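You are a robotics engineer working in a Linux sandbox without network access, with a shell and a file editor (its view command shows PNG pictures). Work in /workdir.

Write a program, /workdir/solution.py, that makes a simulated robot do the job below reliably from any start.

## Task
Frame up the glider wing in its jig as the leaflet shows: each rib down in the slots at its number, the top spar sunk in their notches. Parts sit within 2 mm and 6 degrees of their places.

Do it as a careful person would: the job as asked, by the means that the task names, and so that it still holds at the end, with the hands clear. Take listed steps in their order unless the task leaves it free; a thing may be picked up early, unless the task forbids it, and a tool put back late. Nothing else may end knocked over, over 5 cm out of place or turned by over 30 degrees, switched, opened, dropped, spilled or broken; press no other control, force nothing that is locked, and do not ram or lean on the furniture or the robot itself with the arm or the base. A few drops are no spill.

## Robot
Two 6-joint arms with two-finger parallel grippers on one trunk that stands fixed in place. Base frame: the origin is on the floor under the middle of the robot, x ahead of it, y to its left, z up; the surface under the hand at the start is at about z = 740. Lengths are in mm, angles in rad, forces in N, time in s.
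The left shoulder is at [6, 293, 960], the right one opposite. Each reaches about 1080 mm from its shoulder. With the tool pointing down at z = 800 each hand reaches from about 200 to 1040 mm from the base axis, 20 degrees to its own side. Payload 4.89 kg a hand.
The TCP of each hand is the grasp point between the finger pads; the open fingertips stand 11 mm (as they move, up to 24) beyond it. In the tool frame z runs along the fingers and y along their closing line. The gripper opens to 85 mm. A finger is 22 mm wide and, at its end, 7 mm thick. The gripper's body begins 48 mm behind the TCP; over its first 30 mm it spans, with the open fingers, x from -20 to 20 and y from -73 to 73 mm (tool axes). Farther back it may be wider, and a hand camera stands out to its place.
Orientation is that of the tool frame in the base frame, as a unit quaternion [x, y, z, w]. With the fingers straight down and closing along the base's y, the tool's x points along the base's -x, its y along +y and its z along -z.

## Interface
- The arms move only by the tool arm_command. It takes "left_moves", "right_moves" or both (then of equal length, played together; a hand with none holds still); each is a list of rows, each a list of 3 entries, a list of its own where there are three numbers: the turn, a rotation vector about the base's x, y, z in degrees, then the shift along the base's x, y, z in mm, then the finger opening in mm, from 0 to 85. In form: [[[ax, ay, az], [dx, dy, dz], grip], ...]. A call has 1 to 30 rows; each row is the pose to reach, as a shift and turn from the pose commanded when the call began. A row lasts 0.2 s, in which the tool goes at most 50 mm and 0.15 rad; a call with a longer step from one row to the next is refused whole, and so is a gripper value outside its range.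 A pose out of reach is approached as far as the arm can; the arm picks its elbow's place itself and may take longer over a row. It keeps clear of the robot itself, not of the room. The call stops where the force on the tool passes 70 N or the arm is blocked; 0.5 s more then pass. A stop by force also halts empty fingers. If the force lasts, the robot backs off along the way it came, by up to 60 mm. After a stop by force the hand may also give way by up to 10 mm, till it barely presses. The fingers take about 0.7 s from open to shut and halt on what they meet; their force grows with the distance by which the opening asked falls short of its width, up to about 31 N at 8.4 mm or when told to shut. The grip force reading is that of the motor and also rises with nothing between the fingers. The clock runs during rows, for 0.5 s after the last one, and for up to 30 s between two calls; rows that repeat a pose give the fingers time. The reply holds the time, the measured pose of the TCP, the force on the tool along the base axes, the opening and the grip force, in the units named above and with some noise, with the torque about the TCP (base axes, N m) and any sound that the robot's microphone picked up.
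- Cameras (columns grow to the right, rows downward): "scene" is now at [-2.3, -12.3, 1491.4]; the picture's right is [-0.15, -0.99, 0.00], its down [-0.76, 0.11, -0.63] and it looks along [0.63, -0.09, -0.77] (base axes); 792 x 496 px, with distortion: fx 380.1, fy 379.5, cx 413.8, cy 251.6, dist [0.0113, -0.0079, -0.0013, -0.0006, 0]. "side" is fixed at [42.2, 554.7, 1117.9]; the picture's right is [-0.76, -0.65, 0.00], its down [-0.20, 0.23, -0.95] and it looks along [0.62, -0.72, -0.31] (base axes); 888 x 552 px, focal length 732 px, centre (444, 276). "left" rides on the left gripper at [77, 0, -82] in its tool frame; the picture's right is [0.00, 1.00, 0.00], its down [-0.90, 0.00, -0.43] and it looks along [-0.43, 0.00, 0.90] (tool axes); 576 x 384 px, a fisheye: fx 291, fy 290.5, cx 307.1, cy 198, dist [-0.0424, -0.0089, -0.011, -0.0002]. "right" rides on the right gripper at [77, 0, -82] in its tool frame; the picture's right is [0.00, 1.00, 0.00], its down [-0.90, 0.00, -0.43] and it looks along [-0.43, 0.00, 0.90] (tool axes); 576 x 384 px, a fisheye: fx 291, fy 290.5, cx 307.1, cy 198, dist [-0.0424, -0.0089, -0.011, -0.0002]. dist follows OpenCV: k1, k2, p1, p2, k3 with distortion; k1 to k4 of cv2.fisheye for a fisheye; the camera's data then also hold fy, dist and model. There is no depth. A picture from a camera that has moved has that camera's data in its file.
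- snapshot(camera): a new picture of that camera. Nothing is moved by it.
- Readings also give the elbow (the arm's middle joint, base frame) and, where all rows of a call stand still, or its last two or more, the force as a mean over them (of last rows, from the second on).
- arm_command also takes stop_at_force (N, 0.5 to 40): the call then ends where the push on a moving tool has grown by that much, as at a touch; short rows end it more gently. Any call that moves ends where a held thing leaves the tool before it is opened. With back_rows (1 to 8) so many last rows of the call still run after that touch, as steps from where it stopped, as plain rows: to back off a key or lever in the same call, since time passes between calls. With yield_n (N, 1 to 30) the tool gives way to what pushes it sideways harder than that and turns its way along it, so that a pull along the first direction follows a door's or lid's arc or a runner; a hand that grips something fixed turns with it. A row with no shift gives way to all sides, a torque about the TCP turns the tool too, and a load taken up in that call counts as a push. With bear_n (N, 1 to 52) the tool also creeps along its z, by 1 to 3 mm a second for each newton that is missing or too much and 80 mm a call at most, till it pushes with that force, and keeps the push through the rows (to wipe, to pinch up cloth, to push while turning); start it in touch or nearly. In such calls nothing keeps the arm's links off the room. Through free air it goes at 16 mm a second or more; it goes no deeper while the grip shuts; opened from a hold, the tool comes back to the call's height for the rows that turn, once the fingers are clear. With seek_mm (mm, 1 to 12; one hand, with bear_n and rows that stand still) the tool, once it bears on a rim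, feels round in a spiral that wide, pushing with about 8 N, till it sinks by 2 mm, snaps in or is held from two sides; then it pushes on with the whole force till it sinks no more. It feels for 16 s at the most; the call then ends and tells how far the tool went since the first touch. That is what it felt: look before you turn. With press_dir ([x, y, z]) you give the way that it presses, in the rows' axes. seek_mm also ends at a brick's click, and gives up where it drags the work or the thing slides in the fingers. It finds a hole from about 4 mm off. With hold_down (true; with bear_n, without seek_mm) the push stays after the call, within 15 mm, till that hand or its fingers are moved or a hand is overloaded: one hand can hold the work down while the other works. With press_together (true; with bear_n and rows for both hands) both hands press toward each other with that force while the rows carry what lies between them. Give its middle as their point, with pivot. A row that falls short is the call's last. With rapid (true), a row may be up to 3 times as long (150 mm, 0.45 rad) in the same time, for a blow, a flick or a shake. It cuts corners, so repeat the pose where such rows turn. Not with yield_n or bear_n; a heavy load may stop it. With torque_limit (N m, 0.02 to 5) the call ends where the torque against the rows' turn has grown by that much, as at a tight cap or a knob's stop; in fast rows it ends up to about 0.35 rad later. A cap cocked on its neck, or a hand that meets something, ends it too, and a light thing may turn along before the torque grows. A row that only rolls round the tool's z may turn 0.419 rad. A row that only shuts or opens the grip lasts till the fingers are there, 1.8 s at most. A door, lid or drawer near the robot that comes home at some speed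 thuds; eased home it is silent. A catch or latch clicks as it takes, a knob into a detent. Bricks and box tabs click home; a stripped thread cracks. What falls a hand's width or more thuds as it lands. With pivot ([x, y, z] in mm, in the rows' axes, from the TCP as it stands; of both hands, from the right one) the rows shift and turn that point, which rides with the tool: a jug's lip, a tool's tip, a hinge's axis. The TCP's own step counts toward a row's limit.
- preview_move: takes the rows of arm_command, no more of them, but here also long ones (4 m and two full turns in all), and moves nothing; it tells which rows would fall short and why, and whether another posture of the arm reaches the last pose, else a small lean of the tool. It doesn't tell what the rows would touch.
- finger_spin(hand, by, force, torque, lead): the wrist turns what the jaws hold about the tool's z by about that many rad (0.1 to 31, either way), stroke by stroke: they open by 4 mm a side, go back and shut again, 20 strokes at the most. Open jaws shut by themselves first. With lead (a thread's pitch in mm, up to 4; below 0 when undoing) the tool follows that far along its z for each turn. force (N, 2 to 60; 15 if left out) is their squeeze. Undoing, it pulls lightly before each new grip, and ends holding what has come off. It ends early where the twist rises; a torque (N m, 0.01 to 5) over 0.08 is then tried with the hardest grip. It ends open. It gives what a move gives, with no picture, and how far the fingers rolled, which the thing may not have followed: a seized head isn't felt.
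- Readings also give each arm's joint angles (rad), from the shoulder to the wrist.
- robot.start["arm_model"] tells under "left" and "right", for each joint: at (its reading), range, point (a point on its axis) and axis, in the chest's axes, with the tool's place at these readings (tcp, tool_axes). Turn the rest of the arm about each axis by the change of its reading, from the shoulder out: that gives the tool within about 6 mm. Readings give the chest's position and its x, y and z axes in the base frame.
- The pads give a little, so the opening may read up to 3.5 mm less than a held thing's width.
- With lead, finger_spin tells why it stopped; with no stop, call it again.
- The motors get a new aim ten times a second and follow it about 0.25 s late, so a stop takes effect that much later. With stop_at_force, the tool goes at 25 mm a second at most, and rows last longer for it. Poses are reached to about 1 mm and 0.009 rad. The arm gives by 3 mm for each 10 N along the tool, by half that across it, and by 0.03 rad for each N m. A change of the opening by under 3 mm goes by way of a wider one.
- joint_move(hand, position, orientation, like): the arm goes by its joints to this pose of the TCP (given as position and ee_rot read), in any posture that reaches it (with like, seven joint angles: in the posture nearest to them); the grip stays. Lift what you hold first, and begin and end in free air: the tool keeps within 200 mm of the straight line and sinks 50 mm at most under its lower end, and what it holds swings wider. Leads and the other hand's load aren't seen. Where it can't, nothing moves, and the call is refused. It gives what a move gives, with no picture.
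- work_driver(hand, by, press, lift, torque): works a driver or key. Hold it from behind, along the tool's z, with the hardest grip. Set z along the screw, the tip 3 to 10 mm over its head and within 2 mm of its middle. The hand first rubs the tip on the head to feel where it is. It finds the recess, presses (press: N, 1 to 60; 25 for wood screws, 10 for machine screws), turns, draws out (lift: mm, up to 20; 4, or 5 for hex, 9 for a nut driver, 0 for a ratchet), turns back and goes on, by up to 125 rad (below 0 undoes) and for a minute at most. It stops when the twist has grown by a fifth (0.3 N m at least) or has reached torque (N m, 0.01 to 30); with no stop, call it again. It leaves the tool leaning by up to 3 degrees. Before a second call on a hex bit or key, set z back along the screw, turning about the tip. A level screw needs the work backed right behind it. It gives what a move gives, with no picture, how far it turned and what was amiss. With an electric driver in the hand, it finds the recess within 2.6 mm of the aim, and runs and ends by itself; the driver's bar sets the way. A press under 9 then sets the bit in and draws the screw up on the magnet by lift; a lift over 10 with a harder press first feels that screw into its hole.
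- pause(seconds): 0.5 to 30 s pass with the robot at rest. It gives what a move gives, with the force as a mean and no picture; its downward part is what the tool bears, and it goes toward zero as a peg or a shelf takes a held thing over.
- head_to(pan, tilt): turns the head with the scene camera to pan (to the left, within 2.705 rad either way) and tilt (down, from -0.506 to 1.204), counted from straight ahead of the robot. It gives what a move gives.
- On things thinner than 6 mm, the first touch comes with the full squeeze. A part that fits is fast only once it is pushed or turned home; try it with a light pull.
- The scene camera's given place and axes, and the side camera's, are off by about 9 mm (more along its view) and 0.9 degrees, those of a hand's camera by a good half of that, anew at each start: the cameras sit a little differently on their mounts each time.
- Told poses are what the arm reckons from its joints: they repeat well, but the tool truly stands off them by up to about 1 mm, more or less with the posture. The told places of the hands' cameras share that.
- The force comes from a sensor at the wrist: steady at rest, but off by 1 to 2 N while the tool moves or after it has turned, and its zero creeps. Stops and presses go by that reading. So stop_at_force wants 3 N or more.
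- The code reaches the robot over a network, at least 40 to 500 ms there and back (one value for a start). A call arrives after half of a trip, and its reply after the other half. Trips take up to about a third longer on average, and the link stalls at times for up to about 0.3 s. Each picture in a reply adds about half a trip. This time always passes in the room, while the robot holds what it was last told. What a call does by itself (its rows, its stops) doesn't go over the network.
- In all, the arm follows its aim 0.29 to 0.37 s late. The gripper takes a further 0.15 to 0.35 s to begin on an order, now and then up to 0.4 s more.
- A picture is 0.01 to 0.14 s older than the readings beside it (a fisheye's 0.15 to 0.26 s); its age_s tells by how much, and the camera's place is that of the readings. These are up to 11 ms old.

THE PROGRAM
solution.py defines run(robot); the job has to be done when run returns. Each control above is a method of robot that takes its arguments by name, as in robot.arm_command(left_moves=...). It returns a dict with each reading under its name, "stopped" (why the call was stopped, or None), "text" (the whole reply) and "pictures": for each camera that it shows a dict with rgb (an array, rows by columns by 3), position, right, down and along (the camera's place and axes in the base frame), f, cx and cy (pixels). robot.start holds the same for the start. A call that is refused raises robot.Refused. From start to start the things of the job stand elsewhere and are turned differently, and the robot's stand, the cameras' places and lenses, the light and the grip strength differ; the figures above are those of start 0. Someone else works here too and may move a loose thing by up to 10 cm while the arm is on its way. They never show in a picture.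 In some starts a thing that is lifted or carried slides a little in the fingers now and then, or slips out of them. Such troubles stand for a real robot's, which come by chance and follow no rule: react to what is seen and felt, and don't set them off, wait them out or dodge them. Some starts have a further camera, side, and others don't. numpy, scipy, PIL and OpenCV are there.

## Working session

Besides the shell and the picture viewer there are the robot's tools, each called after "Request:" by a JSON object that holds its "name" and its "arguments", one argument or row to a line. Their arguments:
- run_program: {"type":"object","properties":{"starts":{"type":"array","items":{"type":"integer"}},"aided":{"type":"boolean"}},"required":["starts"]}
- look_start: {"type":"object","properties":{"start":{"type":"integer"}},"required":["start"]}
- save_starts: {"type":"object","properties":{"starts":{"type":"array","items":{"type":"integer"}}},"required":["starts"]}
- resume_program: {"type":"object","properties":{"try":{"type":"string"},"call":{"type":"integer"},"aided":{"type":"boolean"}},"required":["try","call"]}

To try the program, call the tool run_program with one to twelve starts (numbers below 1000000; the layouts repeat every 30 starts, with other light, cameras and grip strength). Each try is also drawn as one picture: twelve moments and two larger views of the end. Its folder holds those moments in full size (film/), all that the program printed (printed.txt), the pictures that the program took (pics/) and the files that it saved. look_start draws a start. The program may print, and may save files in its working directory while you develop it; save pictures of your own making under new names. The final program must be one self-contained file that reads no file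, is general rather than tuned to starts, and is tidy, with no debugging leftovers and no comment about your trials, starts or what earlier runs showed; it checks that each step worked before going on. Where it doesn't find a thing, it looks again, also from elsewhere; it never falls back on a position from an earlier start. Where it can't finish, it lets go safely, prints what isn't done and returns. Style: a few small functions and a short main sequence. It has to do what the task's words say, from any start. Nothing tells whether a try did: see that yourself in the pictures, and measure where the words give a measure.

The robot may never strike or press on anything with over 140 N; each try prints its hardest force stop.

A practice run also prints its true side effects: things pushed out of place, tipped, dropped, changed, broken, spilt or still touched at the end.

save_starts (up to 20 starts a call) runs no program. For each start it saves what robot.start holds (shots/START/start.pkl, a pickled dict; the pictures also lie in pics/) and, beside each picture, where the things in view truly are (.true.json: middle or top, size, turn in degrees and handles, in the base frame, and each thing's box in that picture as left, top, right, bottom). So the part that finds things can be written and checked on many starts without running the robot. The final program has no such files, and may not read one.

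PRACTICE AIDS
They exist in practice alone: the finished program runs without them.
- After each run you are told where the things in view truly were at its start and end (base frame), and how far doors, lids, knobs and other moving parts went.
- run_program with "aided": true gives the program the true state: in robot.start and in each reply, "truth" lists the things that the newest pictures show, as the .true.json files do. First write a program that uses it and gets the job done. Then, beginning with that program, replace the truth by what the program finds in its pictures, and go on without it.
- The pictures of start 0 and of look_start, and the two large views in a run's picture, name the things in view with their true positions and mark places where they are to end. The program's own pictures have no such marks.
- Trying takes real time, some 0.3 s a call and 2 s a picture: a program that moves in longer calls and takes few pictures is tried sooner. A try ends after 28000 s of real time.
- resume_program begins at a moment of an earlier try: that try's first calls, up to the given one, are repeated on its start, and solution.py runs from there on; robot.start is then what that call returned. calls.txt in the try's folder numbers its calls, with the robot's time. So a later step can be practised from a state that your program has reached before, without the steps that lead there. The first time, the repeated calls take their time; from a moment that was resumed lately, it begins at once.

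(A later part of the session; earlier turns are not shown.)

```bash
cd /workdir && cat src/d_arm.py src/e_bench.py
```

```text
# ---------------------------------------------------------------- arms

def yaw_and_lean(tool):
    """Split the tool's attitude into a turn about the vertical and a lean away from it."""
    axis = np.cross([0, 0, -1], tool[:3, 2])
    lean = unit(axis) * np.degrees(np.arctan2(norm(axis), -tool[2, 2]))
    return (heading(turn(*-lean) @ tool @ DOWN) + 165) % 360 - 165, lean


def path(origin, goal, step=45):
    """Tool poses on the way to the goal; the wrist never turns through its end stop."""
    (yaw0, lean0), (yaw1, lean1) = yaw_and_lean(origin), yaw_and_lean(goal)
    start, end = np.r_[origin[:3, 3], lean0, yaw0], np.r_[goal[:3, 3], lean1, yaw1]
    way = end - start
    count = int(max(norm(way[:3]) / step, (norm(way[3:6]) + abs(way[6])) / 8)) + 1
    return [from_vector(v[:6]) @ turn(z=v[6]) @ DOWN for v in np.linspace(start, end, count + 1)[1:]] + [goal]


MOUNT = shift(77, 0, -82) @ turn(y=-25.5) @ turn(z=90)


def camera_at(frame, lean):
    """The tool pose with its camera at the frame's origin; a lean of 25 makes it look down the frame's z."""
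    return frame @ turn(y=lean) @ DOWN @ shift(*-MOUNT[:3, 3])


class Arm:
    """One arm; both share the newest readings."""

    def __init__(self, robot, side, readings):
        self.robot, self.side, self.readings = robot, side, readings
        self.base = np.add(readings["chest position"], readings["arm_model"][side]["point"][0])
        self.opening = 85.0
        self.mount_error = np.eye(4)
        self.play = np.zeros(3)  # between the tool's place as told with a picture and as read
        self.load, self.in_hand = None, None

    def read(self, name):
        return np.array(self.readings[f"{self.side}_{name}"], float)

    @property
    def pose(self):
        attitude = Rotation.from_quat(self.read("ee_rot")).as_rotvec(degrees=True)
        return shift(*self.read("position") + self.play) @ turn(*attitude)

    @property
    def width(self):
        return float(self.read("gripper_width"))

    @property
    def solid(self):
        return gripper_shape(round(self.width)), self.pose

    def reaches(self, tool):
        wrist = apply(tool, (0, 0, -240))
        return norm(wrist - self.base) < 895 and -120 < yaw_and_lean(tool)[0] < (150 if self.side == "right" else 100)

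    def bulk(self, tool):
        """Points on the gripper and on its load, with the tool at this pose."""
        points = gripper_shape(round(max(self.width, self.opening))).points
        if self.load:
            points = np.r_[points, apply(self.in_hand, self.load.shape.points)]
        return apply(tool, points)

    def check_load(self):
        if self.load and self.width < 1.2:
            self.load.pose, self.load = None, None
            raise Trouble("it slipped out of the fingers")

    def follow(self, poses, **options):
        """Go through the poses; tell whether nothing stopped the arm."""
        origin = self.pose
        for first in range(0, len(poses), 30):
            steps = [offset(pose, origin) for pose in poses[first:first + 30]]
            rows = [[step[3:].tolist(), step[:3].tolist(), float(self.opening)] for step in steps]
            self.readings.update(self.robot.arm_command(**{f"{self.side}_moves": rows}, **options))
            self.check_load()
            if self.readings["stopped"]:
                return False
            origin = poses[first + len(rows) - 1]
        return True

    def move(self, goal, step=45, **options):
        return self.follow(path(self.pose, goal, step), **options)

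    def feel(self, goal, force=6):
        """Move slowly till the goal or a touch; tell how far short the tool stopped."""
        self.move(goal, 5, stop_at_force=force)
        return norm(offset(self.pose, goal)[:3])

    def grip(self, opening):
        self.opening = opening
        self.follow([self.pose] * 3)

    def look(self):
        view = View(self.robot.snapshot(camera=self.side)["pictures"][self.side])
        self.play = (view.told @ inv(MOUNT))[:3, 3] - self.read("position")
        view.pose = view.told @ self.mount_error
        view.hand = gripper_shape(round(self.width)), inv(MOUNT @ self.mount_error)
        return view


# ---------------------------------------------------------------- the bench

class Bench:
    """The two arms and what is known of the things on the table."""

    def __init__(self, robot):
        self.robot = robot
        readings = dict(robot.start)
        self.left, self.right = self.arms = [Arm(robot, side, readings) for side in ("left", "right")]
        self.parts = wing_parts()
        self.jig, self.rack = None, None
        self.fixtures, self.leaflets = [], []

    @property
    def table(self):
        return self.jig @ shift(z=-BED_HEIGHT)

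    def things(self, but=None):
        lying_about = [part for part in self.parts if part not in (but, self.left.load, self.right.load)]
        return self.fixtures + self.leaflets + [(part.shape, part.pose) for part in lying_about if part.pose is not None]

    def clear(self, arm, tool):
        return not self.fixtures or distance(self.things(), arm.bulk(tool)).min() > 14

    def travel(self, arm, goal):
        """Go up, across and down to the goal, high enough for the hand and its load to clear everything."""
        for height in range(130, 400, 40):
            start, end = (shift(z=max(0, self.table[2, 3] + height - p[2, 3])) @ p for p in (arm.pose, goal))
            if all(self.clear(arm, pose) for pose in path(start, end)):
                break
        if not arm.follow(path(arm.pose, start) + path(start, end) + path(end, goal, 30)):
            self.check_loads()
            raise Trouble(f"the {arm.side} arm was stopped on its way")

    def check_loads(self):
        for arm in self.arms:
            if arm.load:
                arm.grip(0)

    def look_from(self, tool):
        if tool[1, 3] > self.jig[1, 3] - 160:
            self.park(self.left)
        self.right.opening = 85
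        while not self.clear(self.right, tool):
            tool = shift(x=-10, z=15) @ tool
        self.travel(self.right, tool)
        return self.right.look()

    def park(self, arm):
        side = np.sign(arm.base[1])
        goal = shift(*arm.base + (300, 0, 60)) @ turn(z=-30 * side) @ turn(y=-25) @ DOWN
        if norm(offset(arm.pose, goal)) > 20:
            self.travel(arm, goal)


# ---------------------------------------------------------------- finding things

def glimpse_jig(robot):
    """The jig's rough pose, from the head camera."""
    for pan in (None, 0.0, -0.5, 0.5):
        if pan is not None:
            robot.head_to(pan=pan, tilt=0.9)
        view = View(robot.snapshot(camera="scene")["pictures"]["scene"])
        score, pose = Plan([view], (650, 0, TABLE_Z + BED_HEIGHT), 450, 750, 3).jig()
        if score > 0.1:
            yield pose


def recognise_jig(view, rough):
    """The camera's pose in the frame of the jig, which is only roughly known."""
    pose = Plan([view], rough[:3, 3], 220, 220, 1.5).jig(heading(rough) + np.arange(-6, 7, 2))[1]
    return camera_in_jig(view, pose, reaches=(8, 6, 4, 3, 2, 1.5), spread=(5, 5, 5, 1, 1, 2))


def find_jig(bench):
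    """Find the jig, and with it how the right hand's camera sits on its mount."""
    bench.jig = shift(z=TABLE_Z + BED_HEIGHT)
    bench.park(bench.left)
    for rough in glimpse_jig(bench.robot):
        told, seen = [], []
        for yaw, roll, height in ((0, 0, 190), (90, 0, 120), (0, 30, 120), (0, -30, 120), (-90, 0, 120)):
            view = bench.look_from(shift(*rough[:3, 3] + (0, 0, height)) @ turn(z=yaw) @ turn(x=roll) @ DOWN)
            in_jig = recognise_jig(view, rough)
            if in_jig is not None:
                told, seen, rough = [*told, view.told], [*seen, in_jig], levelled(view.told @ inv(in_jig))
            elif not told:
                break
        if len(told) >= 4:
            bench.right.mount_error, jig = hand_eye(told, seen)
            bench.jig = levelled(jig)
            bench.fixtures = [(JIG, bench.jig)]
            note('jig', to_vector(jig), to_vector(bench.right.mount_error))
            return
    raise Trouble("the jig is not to be seen")


def sweep(bench, x=0, height=320):
    """Pictures of the whole work area from above."""
    spots = [apply(bench.table, (x, y, height)) for y in np.linspace(-310, 310, 6)]
    spots.sort(key=lambda spot: spot[1], reverse=bench.right.pose[1, 3] > bench.jig[1, 3] + 50)
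    return [bench.look_from(camera_at(shift(*spot) @ turn(z=-90), 25)) for spot in spots]


def find_fixtures(bench, views):
    """Find the leaflet, the rack of ribs and the rests under the strips."""
    bench.fixtures = bench.fixtures[:1]
    plan = Plan(views, apply(bench.table, (0, 0, 11)), 330, 480, 2)
    for shape in (RACK, RESTS):
        score, pose = plan.stand(shape, bench.fixtures)
        if score > 0.25:
            pose = fit(views, shape, pose, bench.fixtures, (10, 8, 5, 3, 2), (8, 8, 1, 0.02, 0.02, 3))
            bench.fixtures.append((shape, pose))
    score, pose = Plan(views, apply(bench.table, (100, 0, 0)), 330, 500, 3).leaflet(bench.fixtures)
    bench.leaflets = [(LEAFLET, pose)] if score > 0.25 else []
    note('fixtures', score, *[to_vector(inv(bench.jig) @ p)[[0, 1, 2, 5]] for _, p in bench.things()[1:4]])


def refit(bench, part, views, guess, travel):
    spread = (5, 3, 3, 3 if part.is_rib else 0.3, 2, 2)
    return fit_sliding(views, part.shape, guess, bench.things(part), travel, spread)


def identify(bench, part, views, frame):
    """Support and pose of the part in the best of the ways in which it can lie along a frame."""
    ways = product(part.rolls, (0,) if part.shape is SPAR else (0, 180))
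    return best(refit(bench, part, views, frame @ turn(z=end) @ part.rolled(roll), part.length / 5) for roll, end in ways)


def in_rack(bench, part, views):
    """Support and pose of a rib in each slot of the rack, either way round."""
    others = bench.things(part)
    for rack in [pose for shape, pose in bench.fixtures if shape is RACK]:
        for guess in (rack @ slot @ turn(z=end) @ part.rolled(0) for slot in RACK_SLOTS for end in (90, -90)):
            pose = fit(views, part.shape, guess, others, (4, 2), (3, 0.5, 0.2, 0.3, 0.1, 0.3))
            yield support(views, part.shape, pose, others), pose


def on_table(bench, part, views):
    """Support and pose of the part on each bar of wood that the views show."""
    plan = Plan(views, apply(bench.table, (0, 0, 10 if part.is_rib else 16)), 360, 480, 1.5)
    taken = bench.things(part)[len(bench.fixtures):]
    for bar in plan.bars(part.length, 15 if part.is_rib else part.width, taken, 4):
        frame = lying(bar, part.length, plan, bench.things(part), bench.table[2, 3])
        nearest = sorted(views, key=lambda view: norm(view.eye - frame[:3, 3]))[:3]
        yield identify(bench, part, nearest, frame)


def survey(bench):
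    """Find where everything lies."""
    views = sweep(bench)
    find_fixtures(bench, views)
    leading, bottom, trailing, *ribs, top = bench.parts
    for part in (bottom, top, trailing, leading):
        score, pose = best(on_table(bench, part, views))
        part.pose = pose if score > 0.4 else None
        note(part.name, score, pose=pose, part=part)
    for rack in [pose for shape, pose in bench.fixtures if shape is RACK]:
        views = close_looks(bench, rack @ turn(z=90))
        for part in ribs:
            score, pose = best(in_rack(bench, part, views))
            part.pose = pose if score > 0.4 else None
            note(part.name, score, pose=pose, part=part)


def close_looks(bench, frame):
    """Two pictures of what lies along the frame's x, one from either side."""
    yaw = (heading(frame) + 70) % 180 - 70
    frame = shift(*frame[:3, 3]) @ turn(z=yaw)
    return [bench.look_from(camera_at(frame @ turn(x=roll) @ shift(-45, 0, 215), 12)) for roll in (-24, 24)]


def confirm(bench, part, guess):
    """Look closely where the part is thought to lie; tell its support and pose."""
    frame = guess @ inv(part.rolled(roll_of(guess)))
    views = close_looks(bench, frame)
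    found = [refit(bench, part, views, guess, 10), identify(bench, part, views, frame)]
    note('confirm', part.name, found[0][0], found[1][0], pose=best(found)[1], part=part, views=views)
    return best(found)


def guesses(bench, part):
    """Where to look for a part: where it was, then wherever fresh pictures of the table suggest."""
    if part.pose is not None:
        yield part.pose
    for x, height in ((0, 320), (-90, 280)):
        part.pose = None
        views = sweep(bench, x, height)
        find_fixtures(bench, views)
        found = [*on_table(bench, part, views), *(in_rack(bench, part, views) if part.is_rib else [])]
        for score, pose in sorted(found, key=lambda match: -match[0])[:3]:
            note('guess', score, pose=pose, part=part)
            if score > 0.3:
                yield pose


def locate(bench, part):
    for guess in guesses(bench, part):
        score, pose = confirm(bench, part, guess)
        if score > 0.48:
            part.pose = pose
            return
    raise Trouble("it is not to be seen")
```

```bash
cd /workdir && cat src/f_work.py src/z_dev.py
```

```text
# ---------------------------------------------------------------- picking up

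# The tool's pose in the part's frame, the part's width there, the opening beforehand and the way from its middle.
Grip = namedtuple("Grip", "pose width opening along")


def grips(part, pose, rolls=(0, 90, -90, 180), leans=(0, -12, 12, -24, 24), near=0, within=0.45):
    """Ways to grip the part as it lies, best first: deep, wide open, upright and near the wanted spot."""
    def cost(choice):
        roll, lean, along, depth, slack = choice
        return abs(along - near) / 8 + 1.5 * depth - slack + abs(lean) / 4 + tilt(roll, lean) / 5 + 2 * bool(roll)

    def tilt(roll, lean):
        return abs((lying_roll - roll + lean + 180) % 360 - 180)

    lying_roll, spots = roll_of(pose), [x for x in range(-120, 121, 10) if abs(x) <= within * part.length]
    for roll, lean, along, depth, slack in sorted(product(rolls, leans, spots, (-3, 0, 2.5), (12, 7, 4)), key=cost):
        if tilt(roll, lean) > 48:
            continue
        section = apply(turn(x=roll), part.shape.points[abs(part.shape.points[:, 0] - part.middle[0] - along) < 11])
        low, high = section.min(0), section.max(0)
        tip = part.tip_z + depth + 3 if not roll else low[2] + depth
        if tip < high[2] - 10 or tip <= low[2] + 0.5:
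            width = high[1] - low[1]
            frame = turn(x=-roll) @ shift(part.middle[0] + along, low[1] + width / 2, tip) @ turn(x=lean)
            for end in (0, 180):
                yield Grip(frame @ turn(z=end) @ shift(z=fingertip(width)) @ DOWN, width, round(width + slack), along)


def feasible(bench, arm, part, pose, grip):
    """Whether the arm reaches this grip on the part at this pose, with room for its open fingers."""
    if not arm.reaches(pose @ grip.pose):
        return False
    points = apply(shift(z=3) @ pose @ grip.pose, gripper_shape(grip.opening).points)
    return points[:, 2].min() > bench.table[2, 3] + 1.5 and distance(bench.things(part), points).min() > 1.5


def fitting_grips(bench, part):
    """The grips with which the right hand can put the part in its place."""
    home = bench.jig @ part.home
    return (grip for grip in grips(part, home, (0,), (0,), within=0.25) if feasible(bench, bench.right, part, home, grip))


def first_feasible(bench, arm, part, choices):
    return next((grip for grip in choices if feasible(bench, arm, part, part.pose, grip)), None)


def close_on(bench, arm, part, grip):
    """From just short of the grip, check that the part is still there, go in and close the fingers."""
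    views, others = [arm.look()], bench.things(part) + [other.solid for other in bench.arms if other.load]
    across = np.abs(grip.pose[:3, :3])
    spread = np.r_[across @ (0.1, 1, 0.02), across @ (0.02, 0.02, 0.5)]
    pose = fit(views, part.shape, part.pose, others, (7, 5, 3, 2, 1.5), spread)
    note('pick', arm.side, support(views, part.shape, pose, others), 'grip', to_vector(grip.pose @ DOWN), grip.width, grip.opening, pose=pose, part=part, views=views)
    if support(views, part.shape, pose, others) < 0.25:
        raise Trouble("it has been moved")
    part.pose, tool = pose, pose @ grip.pose
    arm.move(tool @ shift(z=-22), 15)
    if arm.feel(tool @ shift(z=0.5)) < 4:
        arm.grip(0)
        note('width', arm.width, offset(arm.pose, tool))
        if abs(arm.width - grip.width) < 0.3 * grip.width + 0.5:
            arm.load, arm.in_hand = part, inv(grip.pose)
            return
        arm.grip(grip.opening)
    arm.move(tool @ shift(z=-40), 10)
    raise Trouble("the fingers did not get hold of it")


def pick(bench, arm, part, grip):
    arm.opening = grip.opening
    bench.travel(arm, part.pose @ grip.pose @ shift(z=-45))
    close_on(bench, arm, part, grip)
    arm.move(shift(z=35) @ arm.pose, 10)


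def let_go(arm, retreat=35):
    part, arm.load = arm.load, None
    part.pose = arm.pose @ arm.in_hand
    arm.grip(arm.width + 8)
    arm.move(arm.pose @ shift(z=-retreat), retreat / 4)


def lay_out(bench, arm):
    """Put the held part down in the open in front of the jig, where both hands reach it."""
    part = arm.load
    tool = turn(z=90 if yaw_and_lean(arm.pose)[0] > 0 else -90) @ DOWN
    corners = apply(tool @ arm.in_hand, part.shape.corners)
    tool = shift(*-corners.mean(0)[:2], -corners[:, 2].min()) @ tool
    tools = [bench.table @ shift(x, y) @ tool for x in (-100, -150, -200) for y in (70, -40)]
    tool = next((tool for tool in tools if bench.clear(arm, tool)), tools[-1])
    bench.park(bench.left if arm is bench.right else bench.right)
    bench.travel(arm, shift(z=30) @ tool)
    arm.feel(shift(z=-5) @ tool, 4)
    let_go(arm)


def hand_over(bench, part, held):
    """Pass a part that lay on its side or back from the left hand to the right, which grips it from above."""
    left, right = bench.arms
    grip = next(grip for grip in fitting_grips(bench, part) if abs(grip.along - held.along) >= 30)
    roll = roll_of(DOWN @ left.in_hand)
    pose = shift(450, -20, 1000) @ turn(z=-50 if roll > 0 else 130) @ turn(x=roll / 2) @ shift(*-part.middle)
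    bench.travel(left, pose @ held.pose)
    part.pose = left.pose @ left.in_hand
    note('present', roll, offset(part.pose, pose), left.read('joint angles'))
    grip = grip._replace(opening=grip.opening + 14)
    right.opening = grip.opening
    bench.travel(right, part.pose @ grip.pose @ shift(z=-140))
    right.move(part.pose @ grip.pose @ shift(z=-45), 25)
    try:
        close_on(bench, right, part, grip)
        note('taken', right.read('joint angles'), right.read('force'))
        let_go(left, 100)
    finally:
        right.move(right.pose @ shift(z=-80), 25)
    bench.park(left)


def take(bench, part):
    """Get the part into the right hand, held so that it can go into its place; or lay it out for that."""
    left, right = bench.arms
    grip = first_feasible(bench, right, part, fitting_grips(bench, part)) if abs(roll_of(part.pose)) < 35 else None
    if grip:
        return pick(bench, right, part, grip)
    fallen = abs(roll_of(part.pose)) > 60
    for arm in (left, right) if fallen else (right, left):
        grip = first_feasible(bench, arm, part, grips(part, part.pose, near=-25 if fallen else 0))
        if grip:
            if arm is left:
                bench.park(right)
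            pick(bench, arm, part, grip)
            return hand_over(bench, part, grip) if fallen and arm is left else lay_out(bench, arm)
    raise Trouble("neither hand can grip it where it lies")


# ---------------------------------------------------------------- fitting

def observe(bench, part):
    """Bring the left hand's camera to where it sees the part's place from the side."""
    frame = shift(*apply(bench.jig @ part.home, part.middle)) @ turn(z=-72 if part.is_rib else -30)
    bench.left.opening = 85
    bench.travel(bench.left, camera_at(frame @ shift(-260, 0, 170), -30))


def calibrate_left(bench):
    """Learn, once, how the left hand's camera sits on its mount."""
    for height in (130, 170, 100):
        if not np.allclose(bench.left.mount_error, np.eye(4)):
            return
        bench.park(bench.right)
        told, seen = [], []
        for yaw, roll in ((60, 0), (-30, -25), (-110, 0)):
            bench.travel(bench.left, bench.jig @ shift(0, 40, height) @ turn(z=yaw) @ turn(x=roll) @ DOWN)
            view = bench.left.look()
            in_jig = recognise_jig(view, bench.jig)
            if in_jig is not None:
                seen.append(to_vector(inv(view.told) @ bench.jig @ in_jig))
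        note('left', *seen)
        if seen:
            bench.left.mount_error = from_vector(np.mean(seen, axis=0))


def look_at_jig(bench, part):
    """Pictures from both hands, placed by the jig that they show, and the things around the part."""
    hand = bench.right
    views = [hand.look(), bench.left.look()]
    others = [*bench.things(part), hand.solid]
    for view in views:
        in_jig = camera_in_jig(view, bench.jig, [*others, (part.shape, part.pose)])
        if in_jig is not None:
            view.pose = bench.jig @ in_jig
        else:
            note('no jig')
    return views, others


def watch(bench, part):
    """Measure where the held part is."""
    hand = bench.right
    hand.check_load()
    part.pose = hand.pose @ hand.in_hand
    views, others = look_at_jig(bench, part)
    tool = views[0].pose @ views[0].hand[1]
    score, part.pose = fit_sliding(views, part.shape, tool @ hand.in_hand, others, 16, (3, 0.4, 2, 0.02, 2, 0.15))
    note('watch', score, 'home', to_vector(inv(bench.jig @ part.home) @ part.pose), 'slid', to_vector(inv(tool @ hand.in_hand) @ part.pose), views=views, part=part, shown=part.pose)
    hand.in_hand = inv(tool) @ part.pose


def target(bench, part):
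    """The part's place, allowing for where the parts that guide it have come to lie."""
    home = bench.jig @ part.home
    leading, spar, trailing = (other.pose @ inv(bench.jig @ other.home) for other in bench.parts[:3])
    if part is bench.parts[-1]:
        moved = to_vector(inv(home) @ spar @ home)
        return home @ shift(y=moved[1]) @ turn(z=moved[5])
    if part.is_rib:
        nose, notch, tail = ((inv(home) @ moved @ home)[:3, 3] for moved in (leading, spar, trailing))
        slant = (tail[1] - nose[1]) / part.length
        return home @ shift(notch[0], nose[1] - NOSE_X * slant) @ turn(z=np.degrees(slant))
    return home


def misfit(part, place):
    """The farthest that an end of the part is from that of its place: along, across and up."""
    ends = part.middle + np.outer((-0.5, 0.5), (part.length, 0, 0))
    return np.abs(apply(inv(place) @ part.pose, ends) - ends).max(0)


def line_up(bench, part, place, tolerance):
    """Move the held part to a place in the air, by sight."""
    hand = bench.right
    for _ in range(5):
        if (misfit(part, place) < tolerance).all():
            return
        hand.feel(place @ inv(part.pose) @ hand.pose)
        watch(bench, part)


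def lower(bench, part, place):
    """Lower the held part into its guides; a rib's nose is drawn into its slot on the way."""
    hand = bench.right
    poses, holding = [hand.pose], inv(part.pose) @ hand.pose
    for point in [(0.9, 0, 10.5), (-0.7, 0, 9), (-0.4, 0, -0.5)] if part.is_rib else [(0, 0, -0.5)]:
        poses += path(poses[-1], place @ shift(*point) @ holding, 2)
    hand.follow(poses[1:], stop_at_force=8)
    note('force', hand.read('force'))
    watch(bench, part)


def insert(bench, part):
    """Carry the held part over its place, set it into its guides and let go."""
    hand, place = bench.right, target(bench, part)
    note('target', to_vector(inv(bench.jig @ part.home) @ place))
    bench.travel(hand, place @ shift(z=part.entry + 8 + part.length / 20) @ inv(hand.in_hand))
    observe(bench, part)
    watch(bench, part)
    over = place @ shift(0.9 * part.is_rib, 0, part.entry + 2.5)
    for _ in range(4):
        line_up(bench, part, over, (0.8, 0.7, 1.5))
        lower(bench, part, place)
        if misfit(part, place)[2] < 2.5:
            break
        hand.move(shift(z=over[2, 3] - part.pose[2, 3]) @ hand.pose, 5)
        watch(bench, part)
    else:
        lower(bench, part, place)
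    if part is bench.parts[-1]:
        line_up(bench, part, place @ shift(z=0.5), (0.7, 1.5, 2))
    let_go(hand)


def in_place(bench, part):
    return part.pose is not None and abs(roll_of(part.pose)) < 6 and misfit(part, bench.jig @ part.home).max() < 1.6


def seated(bench, part):
    """Look whether the part that was just let go sits in its place."""
    home = bench.jig @ part.home
    views, others = look_at_jig(bench, part)
    poses = [fit(views, part.shape, guess, others, spread=(1, 1, 1, 0.1, 0.5, 0.3)) for guess in (home, part.pose)]
    score, part.pose = best((support(views, part.shape, pose, others), pose) for pose in poses)
    note('seated', score, to_vector(inv(home) @ part.pose), misfit(part, home), views=views, part=part, pose=part.pose)
    return score > 0.4 and in_place(bench, part)


def install(bench, part):
    for _ in range(5):
        try:
            for arm in bench.arms:
                if arm.load:
                    lay_out(bench, arm)
            locate(bench, part)
            if in_place(bench, part):
                return
            take(bench, part)
            if bench.right.load:
                insert(bench, part)
                if seated(bench, part):
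                    return
        except Trouble as trouble:
            print(f"{part.name}: {trouble}")
            if 'to be seen' in str(trouble): break
    raise Trouble(f"the {part.name} could not be fitted")


def run(robot):
    bench = Bench(robot)
    try:
        find_jig(bench)
        survey(bench)
        calibrate_left(bench)
        for part in bench.parts:
            install(bench, part)
    except Trouble as trouble:
        print(f"Not done: {trouble}.")
    bench.park(bench.left)
    bench.park(bench.right)


# ---- development recorder
import pickle as _pk, time as _tm, traceback as _tb
_run = run
NOTES = []
class _Rec:
    def __init__(s, robot):
        s._r = robot; s.start = robot.start; s.Refused = robot.Refused; s.log = [('start', {}, robot.start)]
    def __getattr__(s, name):
        def call(**kw):
            r = getattr(s._r, name)(**kw); s.log.append((name, kw, r))
            extra = [l for l in r['text'].split('\n') if l and l != 'taken' and not l.startswith(('t:', 'left_', 'right_', 'left joints', 'right joints', 'chest', 'head'))]
            if extra and name != 'preview_move': _out(f'  [{len(s.log)-1}] ' + ' | '.join(extra).replace('the force on the tool changed by as much as was asked; the commanded pose now lies on the row\'s line, as far along as the tool got','touch')[:230])
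            return r
        return call
def _out(s):
    _F.write(s + '\n'); _F.flush()
_print = print
def print(*a):
    _out('>> ' + ' '.join(map(str, a))); _print(*a)
def _fmt(x):
    if isinstance(x, np.ndarray): return '[' + ' '.join(f'{v:.1f}' for v in x.ravel()) + ']'
    return f'{x:.2f}' if isinstance(x, (float, np.floating)) else str(x)
def note(*a, pose=None, part=None, views=(), shown=None):
    s = ' '.join(map(_fmt, a))
    if pose is not None:
        c = apply(pose, part.middle); s += f' @{_fmt(c)} h{heading(pose):.0f} r{roll_of(pose):.0f}'
        key = 'rib' if part.is_rib else 'spar' if 'spar' in part.name else part.name
        T = [t for t in REC.log[-1][2].get('truth', []) if key in t['name'] and (not part.is_rib or abs(max(t['size']) - part.length) < 4 or t['size'][2] < 18)]
        if T:
            t = min(T, key=lambda t: norm(t['centre'] - c)); s += f" err{_fmt(c - t['centre'])} y{t['yaw']:.0f} t{t['tilt']}"
    _out(f'{len(REC.log)-1} ' + s)
    if len(views): NOTES.append((len(REC.log)-1, a[0], part.name, pose if shown is None else shown, [(v.told, v.pose, v.hand[1]) for v in views], [(p.name, p.pose) for p in BENCH.parts], [p for _, p in BENCH.fixtures + BENCH.leaflets]))
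_Bench = Bench
def Bench(robot):
    global BENCH
    BENCH = _Bench(robot); return BENCH
def run(robot):
    global REC, _F
    _F = open('notes.txt', 'w')
    REC = _Rec(robot); t = _tm.process_time()
    try: _run(REC)
    except Exception: print(_tb.format_exc())
    _pk.dump(REC.log, open('log.pkl', 'wb')); _pk.dump(NOTES, open('notes.pkl', 'wb'))
    print('cpu', round(_tm.process_time() - t), 'calls', len(REC.log), 'pics', sum(l[0] == 'snapshot' for l in REC.log))
```

```bash
cd /workdir && ls runs/ && ls runs/012_start8 | head -20 && cut -c1-260 runs/012_start8/notes.txt | grep -v "^[0-9]* \(watch\|force\|target\)" | head -120
```

```text
003_start4
004_start3
005_start4
006_start4
007_start30
007_start32
007_start37
007_start38
007_start42
007_start43
007_start44
007_start51
007_start52
007_start56
007_start57
007_start59
008_start4
009_start4
010_start0
010_start4
010_start7
010_start8
011_start4
012_start21
012_start22
012_start27
012_start8
calls.txt
film
film.png
log.pkl
notes.pkl
notes.txt
pics
printed.txt
solution.py
12 jig [594.7 -89.9 761.5 0.1 0.1 0.0] [7.7 2.5 11.9 0.4 -0.1 -0.5]
24 fixtures 0.51 [31.8 -261.6 -9.9 -0.1] [31.8 245.2 -8.1 -0.0] [157.0 -77.0 -20.0 -4.0]
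24 bottom spar 0.75 @[626.5 171.3 756.3] h0 r0 err[0.5 0.3 1.3] y0 t0
24 top spar 0.64 @[608.6 128.4 756.3] h177 r-0 err[0.6 0.4 1.3] y-3 t0
24 trailing edge 0.80 @[628.0 206.1 757.2] h-1 r1 err[0.0 0.1 1.2] y10 t0
24 leading edge 0.79 @[462.9 -153.0 755.8] h131 r-0 err[-0.1 0.0 1.8] y131 t4
29 rib 1 0.74 @[642.7 -352.0 755.8] h90 r-0 err[0.7 -0.0 0.8] y0 t0
29 rib 2 0.72 @[546.5 -352.4 755.9] h90 r-0 err[0.5 -0.4 0.9] y0 t0
29 rib 3 0.67 @[706.6 -351.9 756.0] h90 r-0 err[0.6 0.1 1.0] y0 t0
29 rib 4 0.69 @[578.6 -352.1 755.9] h90 r0 err[0.6 -0.1 0.9] y0 t0
29 rib 5 0.71 @[674.7 -352.0 755.9] h90 r-0 err[0.7 0.0 0.9] y0 t0
29 rib 6 0.68 @[610.6 -352.0 755.9] h90 r0 err[0.6 -0.0 0.9] y0 t0
36 left [4.4 0.9 6.0 0.4 0.0 0.1] [4.7 0.4 5.6 0.4 -0.0 0.0] [5.0 -0.5 5.1 0.3 -0.2 -0.0]
41 confirm leading edge 0.74 0.74 @[463.1 -152.7 755.7] h131 r-1 err[0.1 0.3 1.7] y131 t4
44 pick right 0.70 grip [0.0 0.0 21.9 0.0 -0.0 0.0] 13.10 25 @[462.8 -153.0 755.7] h131 r-1 err[-0.2 0.0 1.7] y131 t4
47 width 12.80 [0.1 0.5 -0.1 -0.1 0.1 -0.0]
63 seated 0.72 [-0.4 -0.6 0.5 -0.4 -0.0 -0.1] [0.4 0.7 0.5] @[556.7 -89.5 769.2] h-90 r-0 err[0.7 0.5 2.2] y-90 t0
  [65] right hand out of reach, approached as far as the arm can: row 16 (row 16: joint 3 at its end (1 is at the shoulder); short by 11.0 mm and 0.052 rad)
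68 confirm bottom spar 0.65 0.65 @[626.6 171.0 756.2] h0 r0 err[0.6 -0.0 1.2] y0 t0
70 pick right 0.62 grip [0.0 0.0 21.9 0.0 -0.0 0.0] 6.00 18 @[626.6 170.9 756.2] h0 r0 err[0.6 -0.1 1.2] y0 t0
73 width 6.10 [0.0 0.2 -0.1 0.2 -0.1 -0.1]
100 seated 0.62 [-0.1 0.0 0.0 -0.0 -0.0 0.1] [0.1 0.3 0.1] @[594.8 -89.8 764.5] h-90 r-0 err[0.8 0.2 1.5] y-90 t0
  [102] right hand out of reach, approached as far as the arm can: row 15 (row 15: joint 3 at its end (1 is at the shoulder); short by 12.0 mm and 0.052 rad)
105 confirm trailing edge 0.76 0.76 @[628.2 205.8 757.5] h-1 r1 err[0.2 -0.2 1.5] y10 t0
107 pick right 0.78 grip [0.0 -0.0 20.2 0.0 -0.0 0.0] 19.78 32 @[628.2 206.0 757.5] h-1 r1 err[0.2 -0.0 1.5] y10 t0
110 width 19.50 [-0.2 0.0 -1.0 0.1 0.3 -0.1]
125 seated 0.69 [-0.5 -0.1 0.6 0.3 0.0 -0.1] [0.5 0.2 0.7] @[670.2 -89.4 765.8] h-100 r0 err[0.2 0.6 1.8] y-90 t0
130 confirm rib 1 0.76 0.76 @[642.6 -352.1 755.8] h90 r-0 err[0.6 -0.1 0.8] y0 t0
132 pick right 0.73 grip [28.6 0.0 32.8 0.0 -0.0 0.0] 3.00 15 @[642.6 -352.1 755.8] h90 r-0 err[0.6 -0.1 0.8] y0 t0
135 width 2.70 [0.5 -0.1 -0.3 0.1 0.2 0.2]
  [137] right hand out of reach, approached as far as the arm can: row 17 (row 17: the arm would meet the other arm; short by 3.0 mm and 0.0 rad)
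  [138] stops so far: 1, the hardest at 70 N | stopped in row 7 (right hand): the force on the tool passed its limit at 70 N (the readings are from after the stop); the commanded pose is now the measured one
  [139] stops so far: 1, the hardest at 70 N
>> rib 1: the left arm was stopped on its way
  [140] stops so far: 1, the hardest at 70 N
  [141] stops so far: 1, the hardest at 70 N
  [142] stops so far: 1, the hardest at 70 N | stopped in row 9 (right hand): touch
  [143] stops so far: 1, the hardest at 70 N
  [144] stops so far: 1, the hardest at 70 N
  [145] stops so far: 1, the hardest at 70 N
  [146] stops so far: 1, the hardest at 70 N
  [148] stops so far: 1, the hardest at 70 N
149 confirm rib 1 0.62 0.62 @[494.6 -36.6 751.7] h-90 r-0 err[0.6 0.4 0.7] y-180 t0
  [150] stops so far: 1, the hardest at 70 N
  [151] stops so far: 1, the hardest at 70 N
152 pick right 0.51 grip [28.6 0.0 32.8 0.0 -0.0 0.0] 3.00 15 @[494.5 -36.6 751.7] h-90 r-0 err[0.5 0.4 0.7] y-180 t0
  [153] stops so far: 1, the hardest at 70 N
  [154] stops so far: 1, the hardest at 70 N
  [155] stops so far: 1, the hardest at 70 N
155 width 2.70 [-0.5 -0.3 -0.7 0.0 -0.2 0.0]
  [156] stops so far: 1, the hardest at 70 N | stopped in row 5 (right hand): the held thing left the tool; the commanded pose is now the measured one
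>> rib 1: it slipped out of the fingers
  [157] stops so far: 1, the hardest at 70 N
  [159] stops so far: 1, the hardest at 70 N
  [161] stops so far: 1, the hardest at 70 N
  [163] stops so far: 1, the hardest at 70 N
  [165] stops so far: 1, the hardest at 70 N
  [167] stops so far: 1, the hardest at 70 N
168 fixtures 0.51 [31.8 -261.8 -9.6 0.0] [31.9 245.0 -7.9 -0.0] [157.0 -77.0 -20.0 -4.0]
168 guess 0.64 @[619.3 156.9 740.6] h-180 r105 err[125.3 193.9 -10.4] y-180 t0
  [169] right hand out of reach, approached as far as the arm can: row 19 (row 19: joint 3 at its end (1 is at the shoulder); short by 13.0 mm and 0.035 rad) | stops so far: 1, the hardest at 70 N
  [171] stops so far: 1, the hardest at 70 N
172 confirm rib 1 0.28 0.35 @[633.2 155.1 746.7] h177 r99 err[139.2 192.1 -4.3] y-180 t0
172 guess 0.52 @[704.6 142.0 771.9] h90 r2 err[210.6 179.0 20.9] y-180 t0
  [173] stops so far: 1, the hardest at 70 N
  [175] right hand out of reach, approached as far as the arm can: row 7 (row 7: joint 3 at its end (1 is at the shoulder); short by 16.0 mm and 0.14 rad) | stops so far: 1, the hardest at 70 N
176 confirm rib 1 0.38 0.34 @[702.5 151.2 772.7] h90 r-10 err[208.5 188.2 21.7] y-180 t0
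176 guess 0.48 @[594.1 -230.8 752.1] h-180 r89 err[100.1 -193.8 1.1] y-180 t0
  [177] stops so far: 1, the hardest at 70 N
  [179] stops so far: 1, the hardest at 70 N
180 confirm rib 1 0.41 0.48 @[594.4 -230.9 752.1] h0 r-85 err[100.4 -193.9 1.1] y-180 t0
  [181] stops so far: 1, the hardest at 70 N
  [183] stops so far: 1, the hardest at 70 N
  [185] stops so far: 1, the hardest at 70 N
  [187] stops so far: 1, the hardest at 70 N
  [189] stops so far: 1, the hardest at 70 N
  [191] stops so far: 1, the hardest at 70 N
192 fixtures 0.52 [31.8 -261.7 -9.9 0.1] [31.9 244.9 -8.1 -0.0] [154.0 -77.0 -20.0 -5.0]
192 guess 0.56 @[708.7 133.5 766.7] h-92 r39 err[214.7 170.5 15.7] y-180 t0
  [193] stops so far: 1, the hardest at 70 N
  [194] stops so far: 1, the hardest at 70 N
  [196] right hand out of reach, approached as far as the arm can: row 7 (row 7: joint 3 at its end (1 is at the shoulder); short by 15.0 mm and 0.122 rad) | stops so far: 1, the hardest at 70 N
197 confirm rib 1 0.11 0.40 @[706.4 145.2 767.3] h90 r-91 err[212.4 182.2 16.3] y-180 t0
197 guess 0.54 @[706.5 -350.0 756.1] h90 r-0 err[212.5 -313.0 5.1] y-180 t0
  [198] stops so far: 1, the hardest at 70 N
  [200] stops so far: 1, the hardest at 70 N
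201 confirm rib 1 0.38 0.46 @[711.8 -325.6 744.2] h91 r-41 err[217.8 -288.6 -6.8] y-180 t0
201 guess 0.48 @[546.6 -352.0 756.1] h90 r-0 err[52.6 -315.0 5.1] y-180 t0
  [202] stops so far: 1, the hardest at 70 N
  [204] stops so far: 1, the hardest at 70 N
205 confirm rib 1 0.51 0.51 @[546.8 -347.7 755.1] h90 r0 err[52.8 -310.7 4.1] y-180 t0
  [206] stops so far: 1, the hardest at 70 N
207 pick right 0.40 grip [28.6 0.0 32.8 0.0 -0.0 0.0] 3.00 15 @[546.6 -347.7 755.1] h90 r0 err[52.6 -310.7 4.1] y-180 t0
  [208] stops so far: 1, the hardest at 70 N
  [209] stops so far: 1, the hardest at 70 N
  [210] stops so far: 1, the hardest at 70 N
210 width 3.10 [0.4 0.1 -0.5 0.1 0.1 -0.0]
  [211] stops so far: 1, the hardest at 70 N
  [212] stops so far: 1, the hardest at 70 N
  [213] stops so far: 1, the hardest at 70 N
  [216] stops so far: 1, the hardest at 70 N
  [219] stops so far: 1, the hardest at 70 N
  [222] stops so far: 1, the hardest at 70 N
  [225] stops so far: 1, the hardest at 70 N
  [226] stops so far: 1, the hardest at 70 N
228 seated 0.54 [-1.0 1.1 0.6 0.0 0.4 0.4] [1.0 1.8 0.8] @[622.4 36.5 772.4] h0 r0 err[128.4 73.5 21.4] y-180 t0
  [229] stops so far: 1, the hardest at 70 N
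  [230] stops so far: 1, the hardest at 70 N
  [232] stops so far: 1, the hardest at 70 N
233 confirm rib 1 0.66 0.66 @[622.4 36.5 771.0] h1 r-1 err[128.4 73.5 20.0] y-180 t0
  [234] stops so far: 1, the hardest at 70 N
235 pick right 0.52 grip [28.6 0.0 32.8 0.0 -0.0 0.0] 3.00 15 @[622.4 36.4 771.0] h1 r-1 err[128.4 73.4 20.0] y-180 t0
  [236] stops so far: 1, the hardest at 70 N
  [237] stops so far: 1, the hardest at 70 N
  [238] stops so far: 1, the hardest at 70 N
238 width 3.10 [0.4 0.3 -1.0 0.1 0.2 0.0]
  [239] stops so far: 1, the hardest at 70 N
  [240] stops so far: 1, the hardest at 70 N
  [241] stops so far: 1, the hardest at 70 N
  [244] stops so far: 1, the hardest at 70 N
```

```bash
cd /workdir && cat off.py sh.py ed.py exp_drop.py; cat summ.txt | cut -c1-220 | head -40
```

```text
import os,pickle,time,glob,sys
src=''.join(open(f).read() for f in sorted(glob.glob('src/[a-y]_*.py')))
if src!=open('lib.py').read(): open('lib.py','w').write(src)
from lib import *
np.set_printoptions(suppress=True,precision=2,linewidth=170)
def load(d):
    log=pickle.load(open(d+'/log.pkl','rb')); V=[]; last=log[0][2]; truth={}
    for n,(name,kw,r) in enumerate(log):
        if 'right_position' in r: last=r
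        if name=='snapshot' and kw['camera'] in('left','right'):
            s=kw['camera']; v=View(r['pictures'][s]); v.side=s; v.n=n; v.width=last[s+'_gripper_width']; v.truth=r.get('truth',[])
            v.tool=shift(*last[s+'_position'])@turn(*Rotation.from_quat(last[s+'_ee_rot']).as_rotvec(degrees=True)); V.append(v); setE(v,np.eye(4))
    return log,V
MOUNT=shift(77,0,-82); MOUNT[:3,:3]=Rotation.from_matrix(np.c_[[0,1,0],[-.903,0,-.4293],[-.4293,0,.903]]).as_matrix()
def setE(v,E): v.pose=v.told@E; v.hand=gripper_shape(round(v.width)),inv(MOUNT@E)
def overlay(v,items,others=(),sc=2,gam=0.8):
    a=cv2.resize(np.uint8(255*(v.rgb[...,::-1]/255)**gam),None,fx=sc,fy=sc,interpolation=cv2.INTER_CUBIC)
    for k,(sh,p) in enumerate(items):
        for o in outlines([v],sh,p,[*others,*items[:k],*items[k+1:]]):
            o.match(p,2.5); h=o.trust*np.exp(-o.misses(p)**2)
            for u,g in zip(v.project(apply(p,o.points)),h): cv2.circle(a,tuple(int(round(x)) for x in (u+0.5)*sc-0.5),1,(0,255,0) if g>0.5 else (255,0,255),-1)
    return np.ascontiguousarray(a[::-1,::-1])
def sheet(ims,cols,f='pics/a.png'):
    ims=list(ims)
    while len(ims)%cols: ims.append(ims[0]*0)
    cv2.imwrite(f,np.vstack([np.hstack(ims[i:i+cols]) for i in range(0,len(ims),cols)]))
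def noted(d):
    """yield (n,kind,part,pose,views,others) of a run's notes"""
    log,V=load(d); P={p.name:p for p in wing_parts()}
    for n,kind,name,pose,vs,parts,fx in pickle.load(open(d+'/notes.pkl','rb')):
        views=[]
        for told,p,h in vs:
            v=[v for v in V if v.n<=n and np.allclose(v.told,told)][-1]; v.pose=p; v.hand=v.hand[0],h; views.append(v)
        others=list(zip((JIG,RACK,RESTS,LEAFLET),fx))+[(P[k].shape,p) for k,p in parts if k!=name and p is not None]
        if kind in('watch','seated'): others.append((views[0].hand[0],views[0].pose@views[0].hand[1]))
        yield n,kind,P[name],pose,views,others
def crop(v,part,pose,others,size=(570,400)):
    u=v.project(apply(pose,part.shape.points)); u=u[v.covers(u)]
    if not len(u): return np.zeros((size[1],size[0],3),np.uint8)
    lo,hi=u.min(0)-25,u.max(0)+25; sc=min(4,*(np.array(size)/(hi-lo)))
    a=overlay(v,[(part.shape,pose)],others,sc=sc)[::-1,::-1]
    return cv2.getRectSubPix(np.ascontiguousarray(a),size,tuple(map(float,((lo+hi)/2*sc).round()+.5)))[::-1,::-1].copy()
from off import *
ims=[]
for arg in sys.argv[1:]:
    d,ns=arg.split(':'); ns=list(map(int,ns.split(',')))
    for n,kind,part,pose,views,others in noted('runs/'+d.replace('_','_start')):
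        if n in ns:
            ns.remove(n)
            for v in views:
                a=crop(v,part,pose,others,(430,340)); cv2.putText(a,f'{d} {n} {kind} {part.name} {support([v],part.shape,pose,others):.2f}',(4,14),0,0.45,(0,0,255),1); ims.append(a)
sheet(ims,min(4,len(ims)))
def sub(f,a,b):
    import glob
    f=glob.glob('/workdir/src/'+f+'*')[0]; s=open(f).read(); assert a in s,a; open(f,'w').write(s.replace(a,b))
def between(f,a,b,new):
    import glob
    f=glob.glob('/workdir/src/'+f+'*')[0]; s=open(f).read(); i=s.index(a); j=s.index(b,i) if b else len(s); open(f,'w').write(s[:i]+new+s[j:])


import random
_DONE = set()
_watch, _install, _travel = watch, install, Bench.travel
def _drop(bench):
    h = bench.right; part = h.load; _DONE.add(part.name); h.load = None; h.grip(h.width + 5); h.load = part; note('DROP', part.name); h.grip(0)
def watch(bench, part):
    if part.name in HOVER and part.name not in _DONE: _drop(bench)
    _watch(bench, part)
def _trav(bench, arm, goal):
    if arm.load and arm.load.name in MID and arm.load.name not in _DONE:
        p = path(arm.pose, goal); p = p[random.randrange(len(p))].copy(); p[2, 3] = 870
        _travel(bench, arm, p); _drop(bench)
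    _travel(bench, arm, goal)
Bench.travel = _trav
def install(bench, part):
    try: _install(bench, part)
    except Trouble as t: print(t)
_n = [f'rib {k}' for k in range(1, 7)]; random.seed(); random.shuffle(_n)
HOVER, MID = _n[:2], _n[2:4]
== 0 [557.2, 61.7, 1093.0] [451.3, -417.1, 1017.3] [-0.1, -0.0, 960.0] ['scene', 'right', 'left', 'side'] [-0.147, 0.883] [((496, 792), 380.1, 'radial'), ((384, 576), 291.0, 'fisheye'), ((384, 576), 291.0, 'fisheye'), ((
    leading edge strip [561.0, -84.0, 759.0] [270.0, 13.0, 14.0] 173.0 0 [752.0, 767.0] {}
    spruce spar [626.0, 143.0, 755.0] [270.0, 6.0, 6.0] 0.0 0 [752.0, 758.0] {}
    spruce spar [626.0, 171.0, 755.0] [270.0, 6.0, 6.0] 0.0 0 [752.0, 758.0] {}
    trailing edge strip [626.0, 206.0, 756.0] [270.0, 69.0, 7.0] 10.0 0 [752.0, 759.0] {}
    wing rib [642.0, -352.0, 755.0] [3.0, 129.0, 21.0] 0.0 0 [744.0, 765.0] {}
    wing rib [546.0, -352.0, 755.0] [3.0, 120.0, 21.0] 0.0 0 [744.0, 765.0] {}
    wing rib [706.0, -352.0, 755.0] [3.0, 111.0, 21.0] 0.0 0 [744.0, 765.0] {}
    wing rib [578.0, -352.0, 755.0] [3.0, 102.0, 21.0] 0.0 0 [744.0, 765.0] {}
    wing rib [674.0, -352.0, 755.0] [3.0, 93.0, 21.0] 0.0 0 [744.0, 765.0] {}
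    wing rib [610.0, -352.0, 755.0] [3.0, 84.0, 21.0] 0.0 0 [744.0, 765.0] {}
    green receiver card [656.0, 324.0, 766.0] [9.0, 40.0, 43.0] -90.0 1 [744.0, 787.0] {}
    red receiver card [656.0, 358.0, 766.0] [9.0, 40.0, 43.0] -90.0 1 [744.0, 787.0] {}
== 1 [559.5, 31.7, 1093.1] [633.6, -472.3, 1041.0] [0.0, -0.1, 959.9] ['scene', 'right', 'left', 'side'] [-0.204, 0.85] [((496, 792), 318.0, 'radial'), ((384, 576), 291.0, 'fisheye'), ((384, 576), 291.0, 'fisheye'), ((55
    leading edge strip [688.0, 46.0, 759.0] [270.0, 13.0, 14.0] 177.0 0 [752.0, 767.0] {}
    spruce spar [676.0, 93.0, 755.0] [270.0, 6.0, 6.0] 0.0 0 [752.0, 758.0] {}
    spruce spar [676.0, 121.0, 755.0] [270.0, 6.0, 6.0] 0.0 0 [752.0, 758.0] {}
    trailing edge strip [676.0, 156.0, 756.0] [270.0, 69.0, 7.0] 10.0 0 [752.0, 759.0] {}
    wing rib [692.0, -402.0, 755.0] [3.0, 129.0, 21.0] 0.0 0 [744.0, 765.0] {}
    wing rib [596.0, -402.0, 755.0] [3.0, 120.0, 21.0] 0.0 0 [744.0, 765.0] {}
    wing rib [756.0, -402.0, 755.0] [3.0, 111.0, 21.0] 0.0 0 [744.0, 765.0] {}
    wing rib [628.0, -402.0, 755.0] [3.0, 102.0, 21.0] 0.0 0 [744.0, 765.0] {}
    wing rib [724.0, -402.0, 755.0] [3.0, 93.0, 21.0] 0.0 0 [744.0, 765.0] {}
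    wing rib [660.0, -402.0, 755.0] [3.0, 84.0, 21.0] 0.0 0 [744.0, 765.0] {}
    wing leaflet [901.0, -238.0, 873.0] [420.0, 193.0, 265.0] -94.0 0 [740.0, 1005.0] {}
    green receiver card [706.0, 274.0, 766.0] [9.0, 40.0, 43.0] -90.0 1 [744.0, 787.0] {}
    red receiver card [706.0, 308.0, 766.0] [9.0, 40.0, 43.0] -90.0 1 [744.0, 787.0] {}
== 2 [541.3, 145.8, 1048.8] [619.6, -488.4, 996.7] [-0.0, -0.0, 960.1] ['scene', 'right', 'left', 'side'] [-0.103, 0.897] [((496, 792), 318.7, 'radial'), ((384, 576), 291.0, 'fisheye'), ((384, 576), 291.0, 'fisheye'), ((
    leading edge strip [588.0, 86.0, 759.0] [270.0, 13.0, 14.0] -179.0 0 [752.0, 767.0] {}
    spruce spar [608.0, 114.0, 755.0] [270.0, 6.0, 6.0] 0.0 0 [752.0, 758.0] {}
    spruce spar [626.0, 169.0, 755.0] [270.0, 6.0, 6.0] 3.0 0 [752.0, 758.0] {}
    trailing edge strip [626.0, 206.0, 756.0] [270.0, 69.0, 7.0] 10.0 0 [752.0, 759.0] {}
    wing rib [642.0, -352.0, 755.0] [3.0, 129.0, 21.0] 0.0 0 [744.0, 765.0] {}
    wing rib [546.0, -352.0, 755.0] [3.0, 120.0, 21.0] 0.0 0 [744.0, 765.0] {}
    wing rib [706.0, -352.0, 755.0] [3.0, 111.0, 21.0] 0.0 0 [744.0, 765.0] {}
    wing rib [578.0, -352.0, 755.0] [3.0, 102.0, 21.0] 0.0 0 [744.0, 765.0] {}
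    wing rib [674.0, -352.0, 755.0] [3.0, 93.0, 21.0] 0.0 0 [744.0, 765.0] {}
    wing rib [610.0, -352.0, 755.0] [3.0, 84.0, 21.0] 0.0 0 [744.0, 765.0] {}
    green receiver card [656.0, 324.0, 766.0] [9.0, 40.0, 43.0] -90.0 1 [744.0, 787.0] {}
    red receiver card [656.0, 358.0, 766.0] [9.0, 40.0, 43.0] -90.0 1 [744.0, 787.0] {}
```

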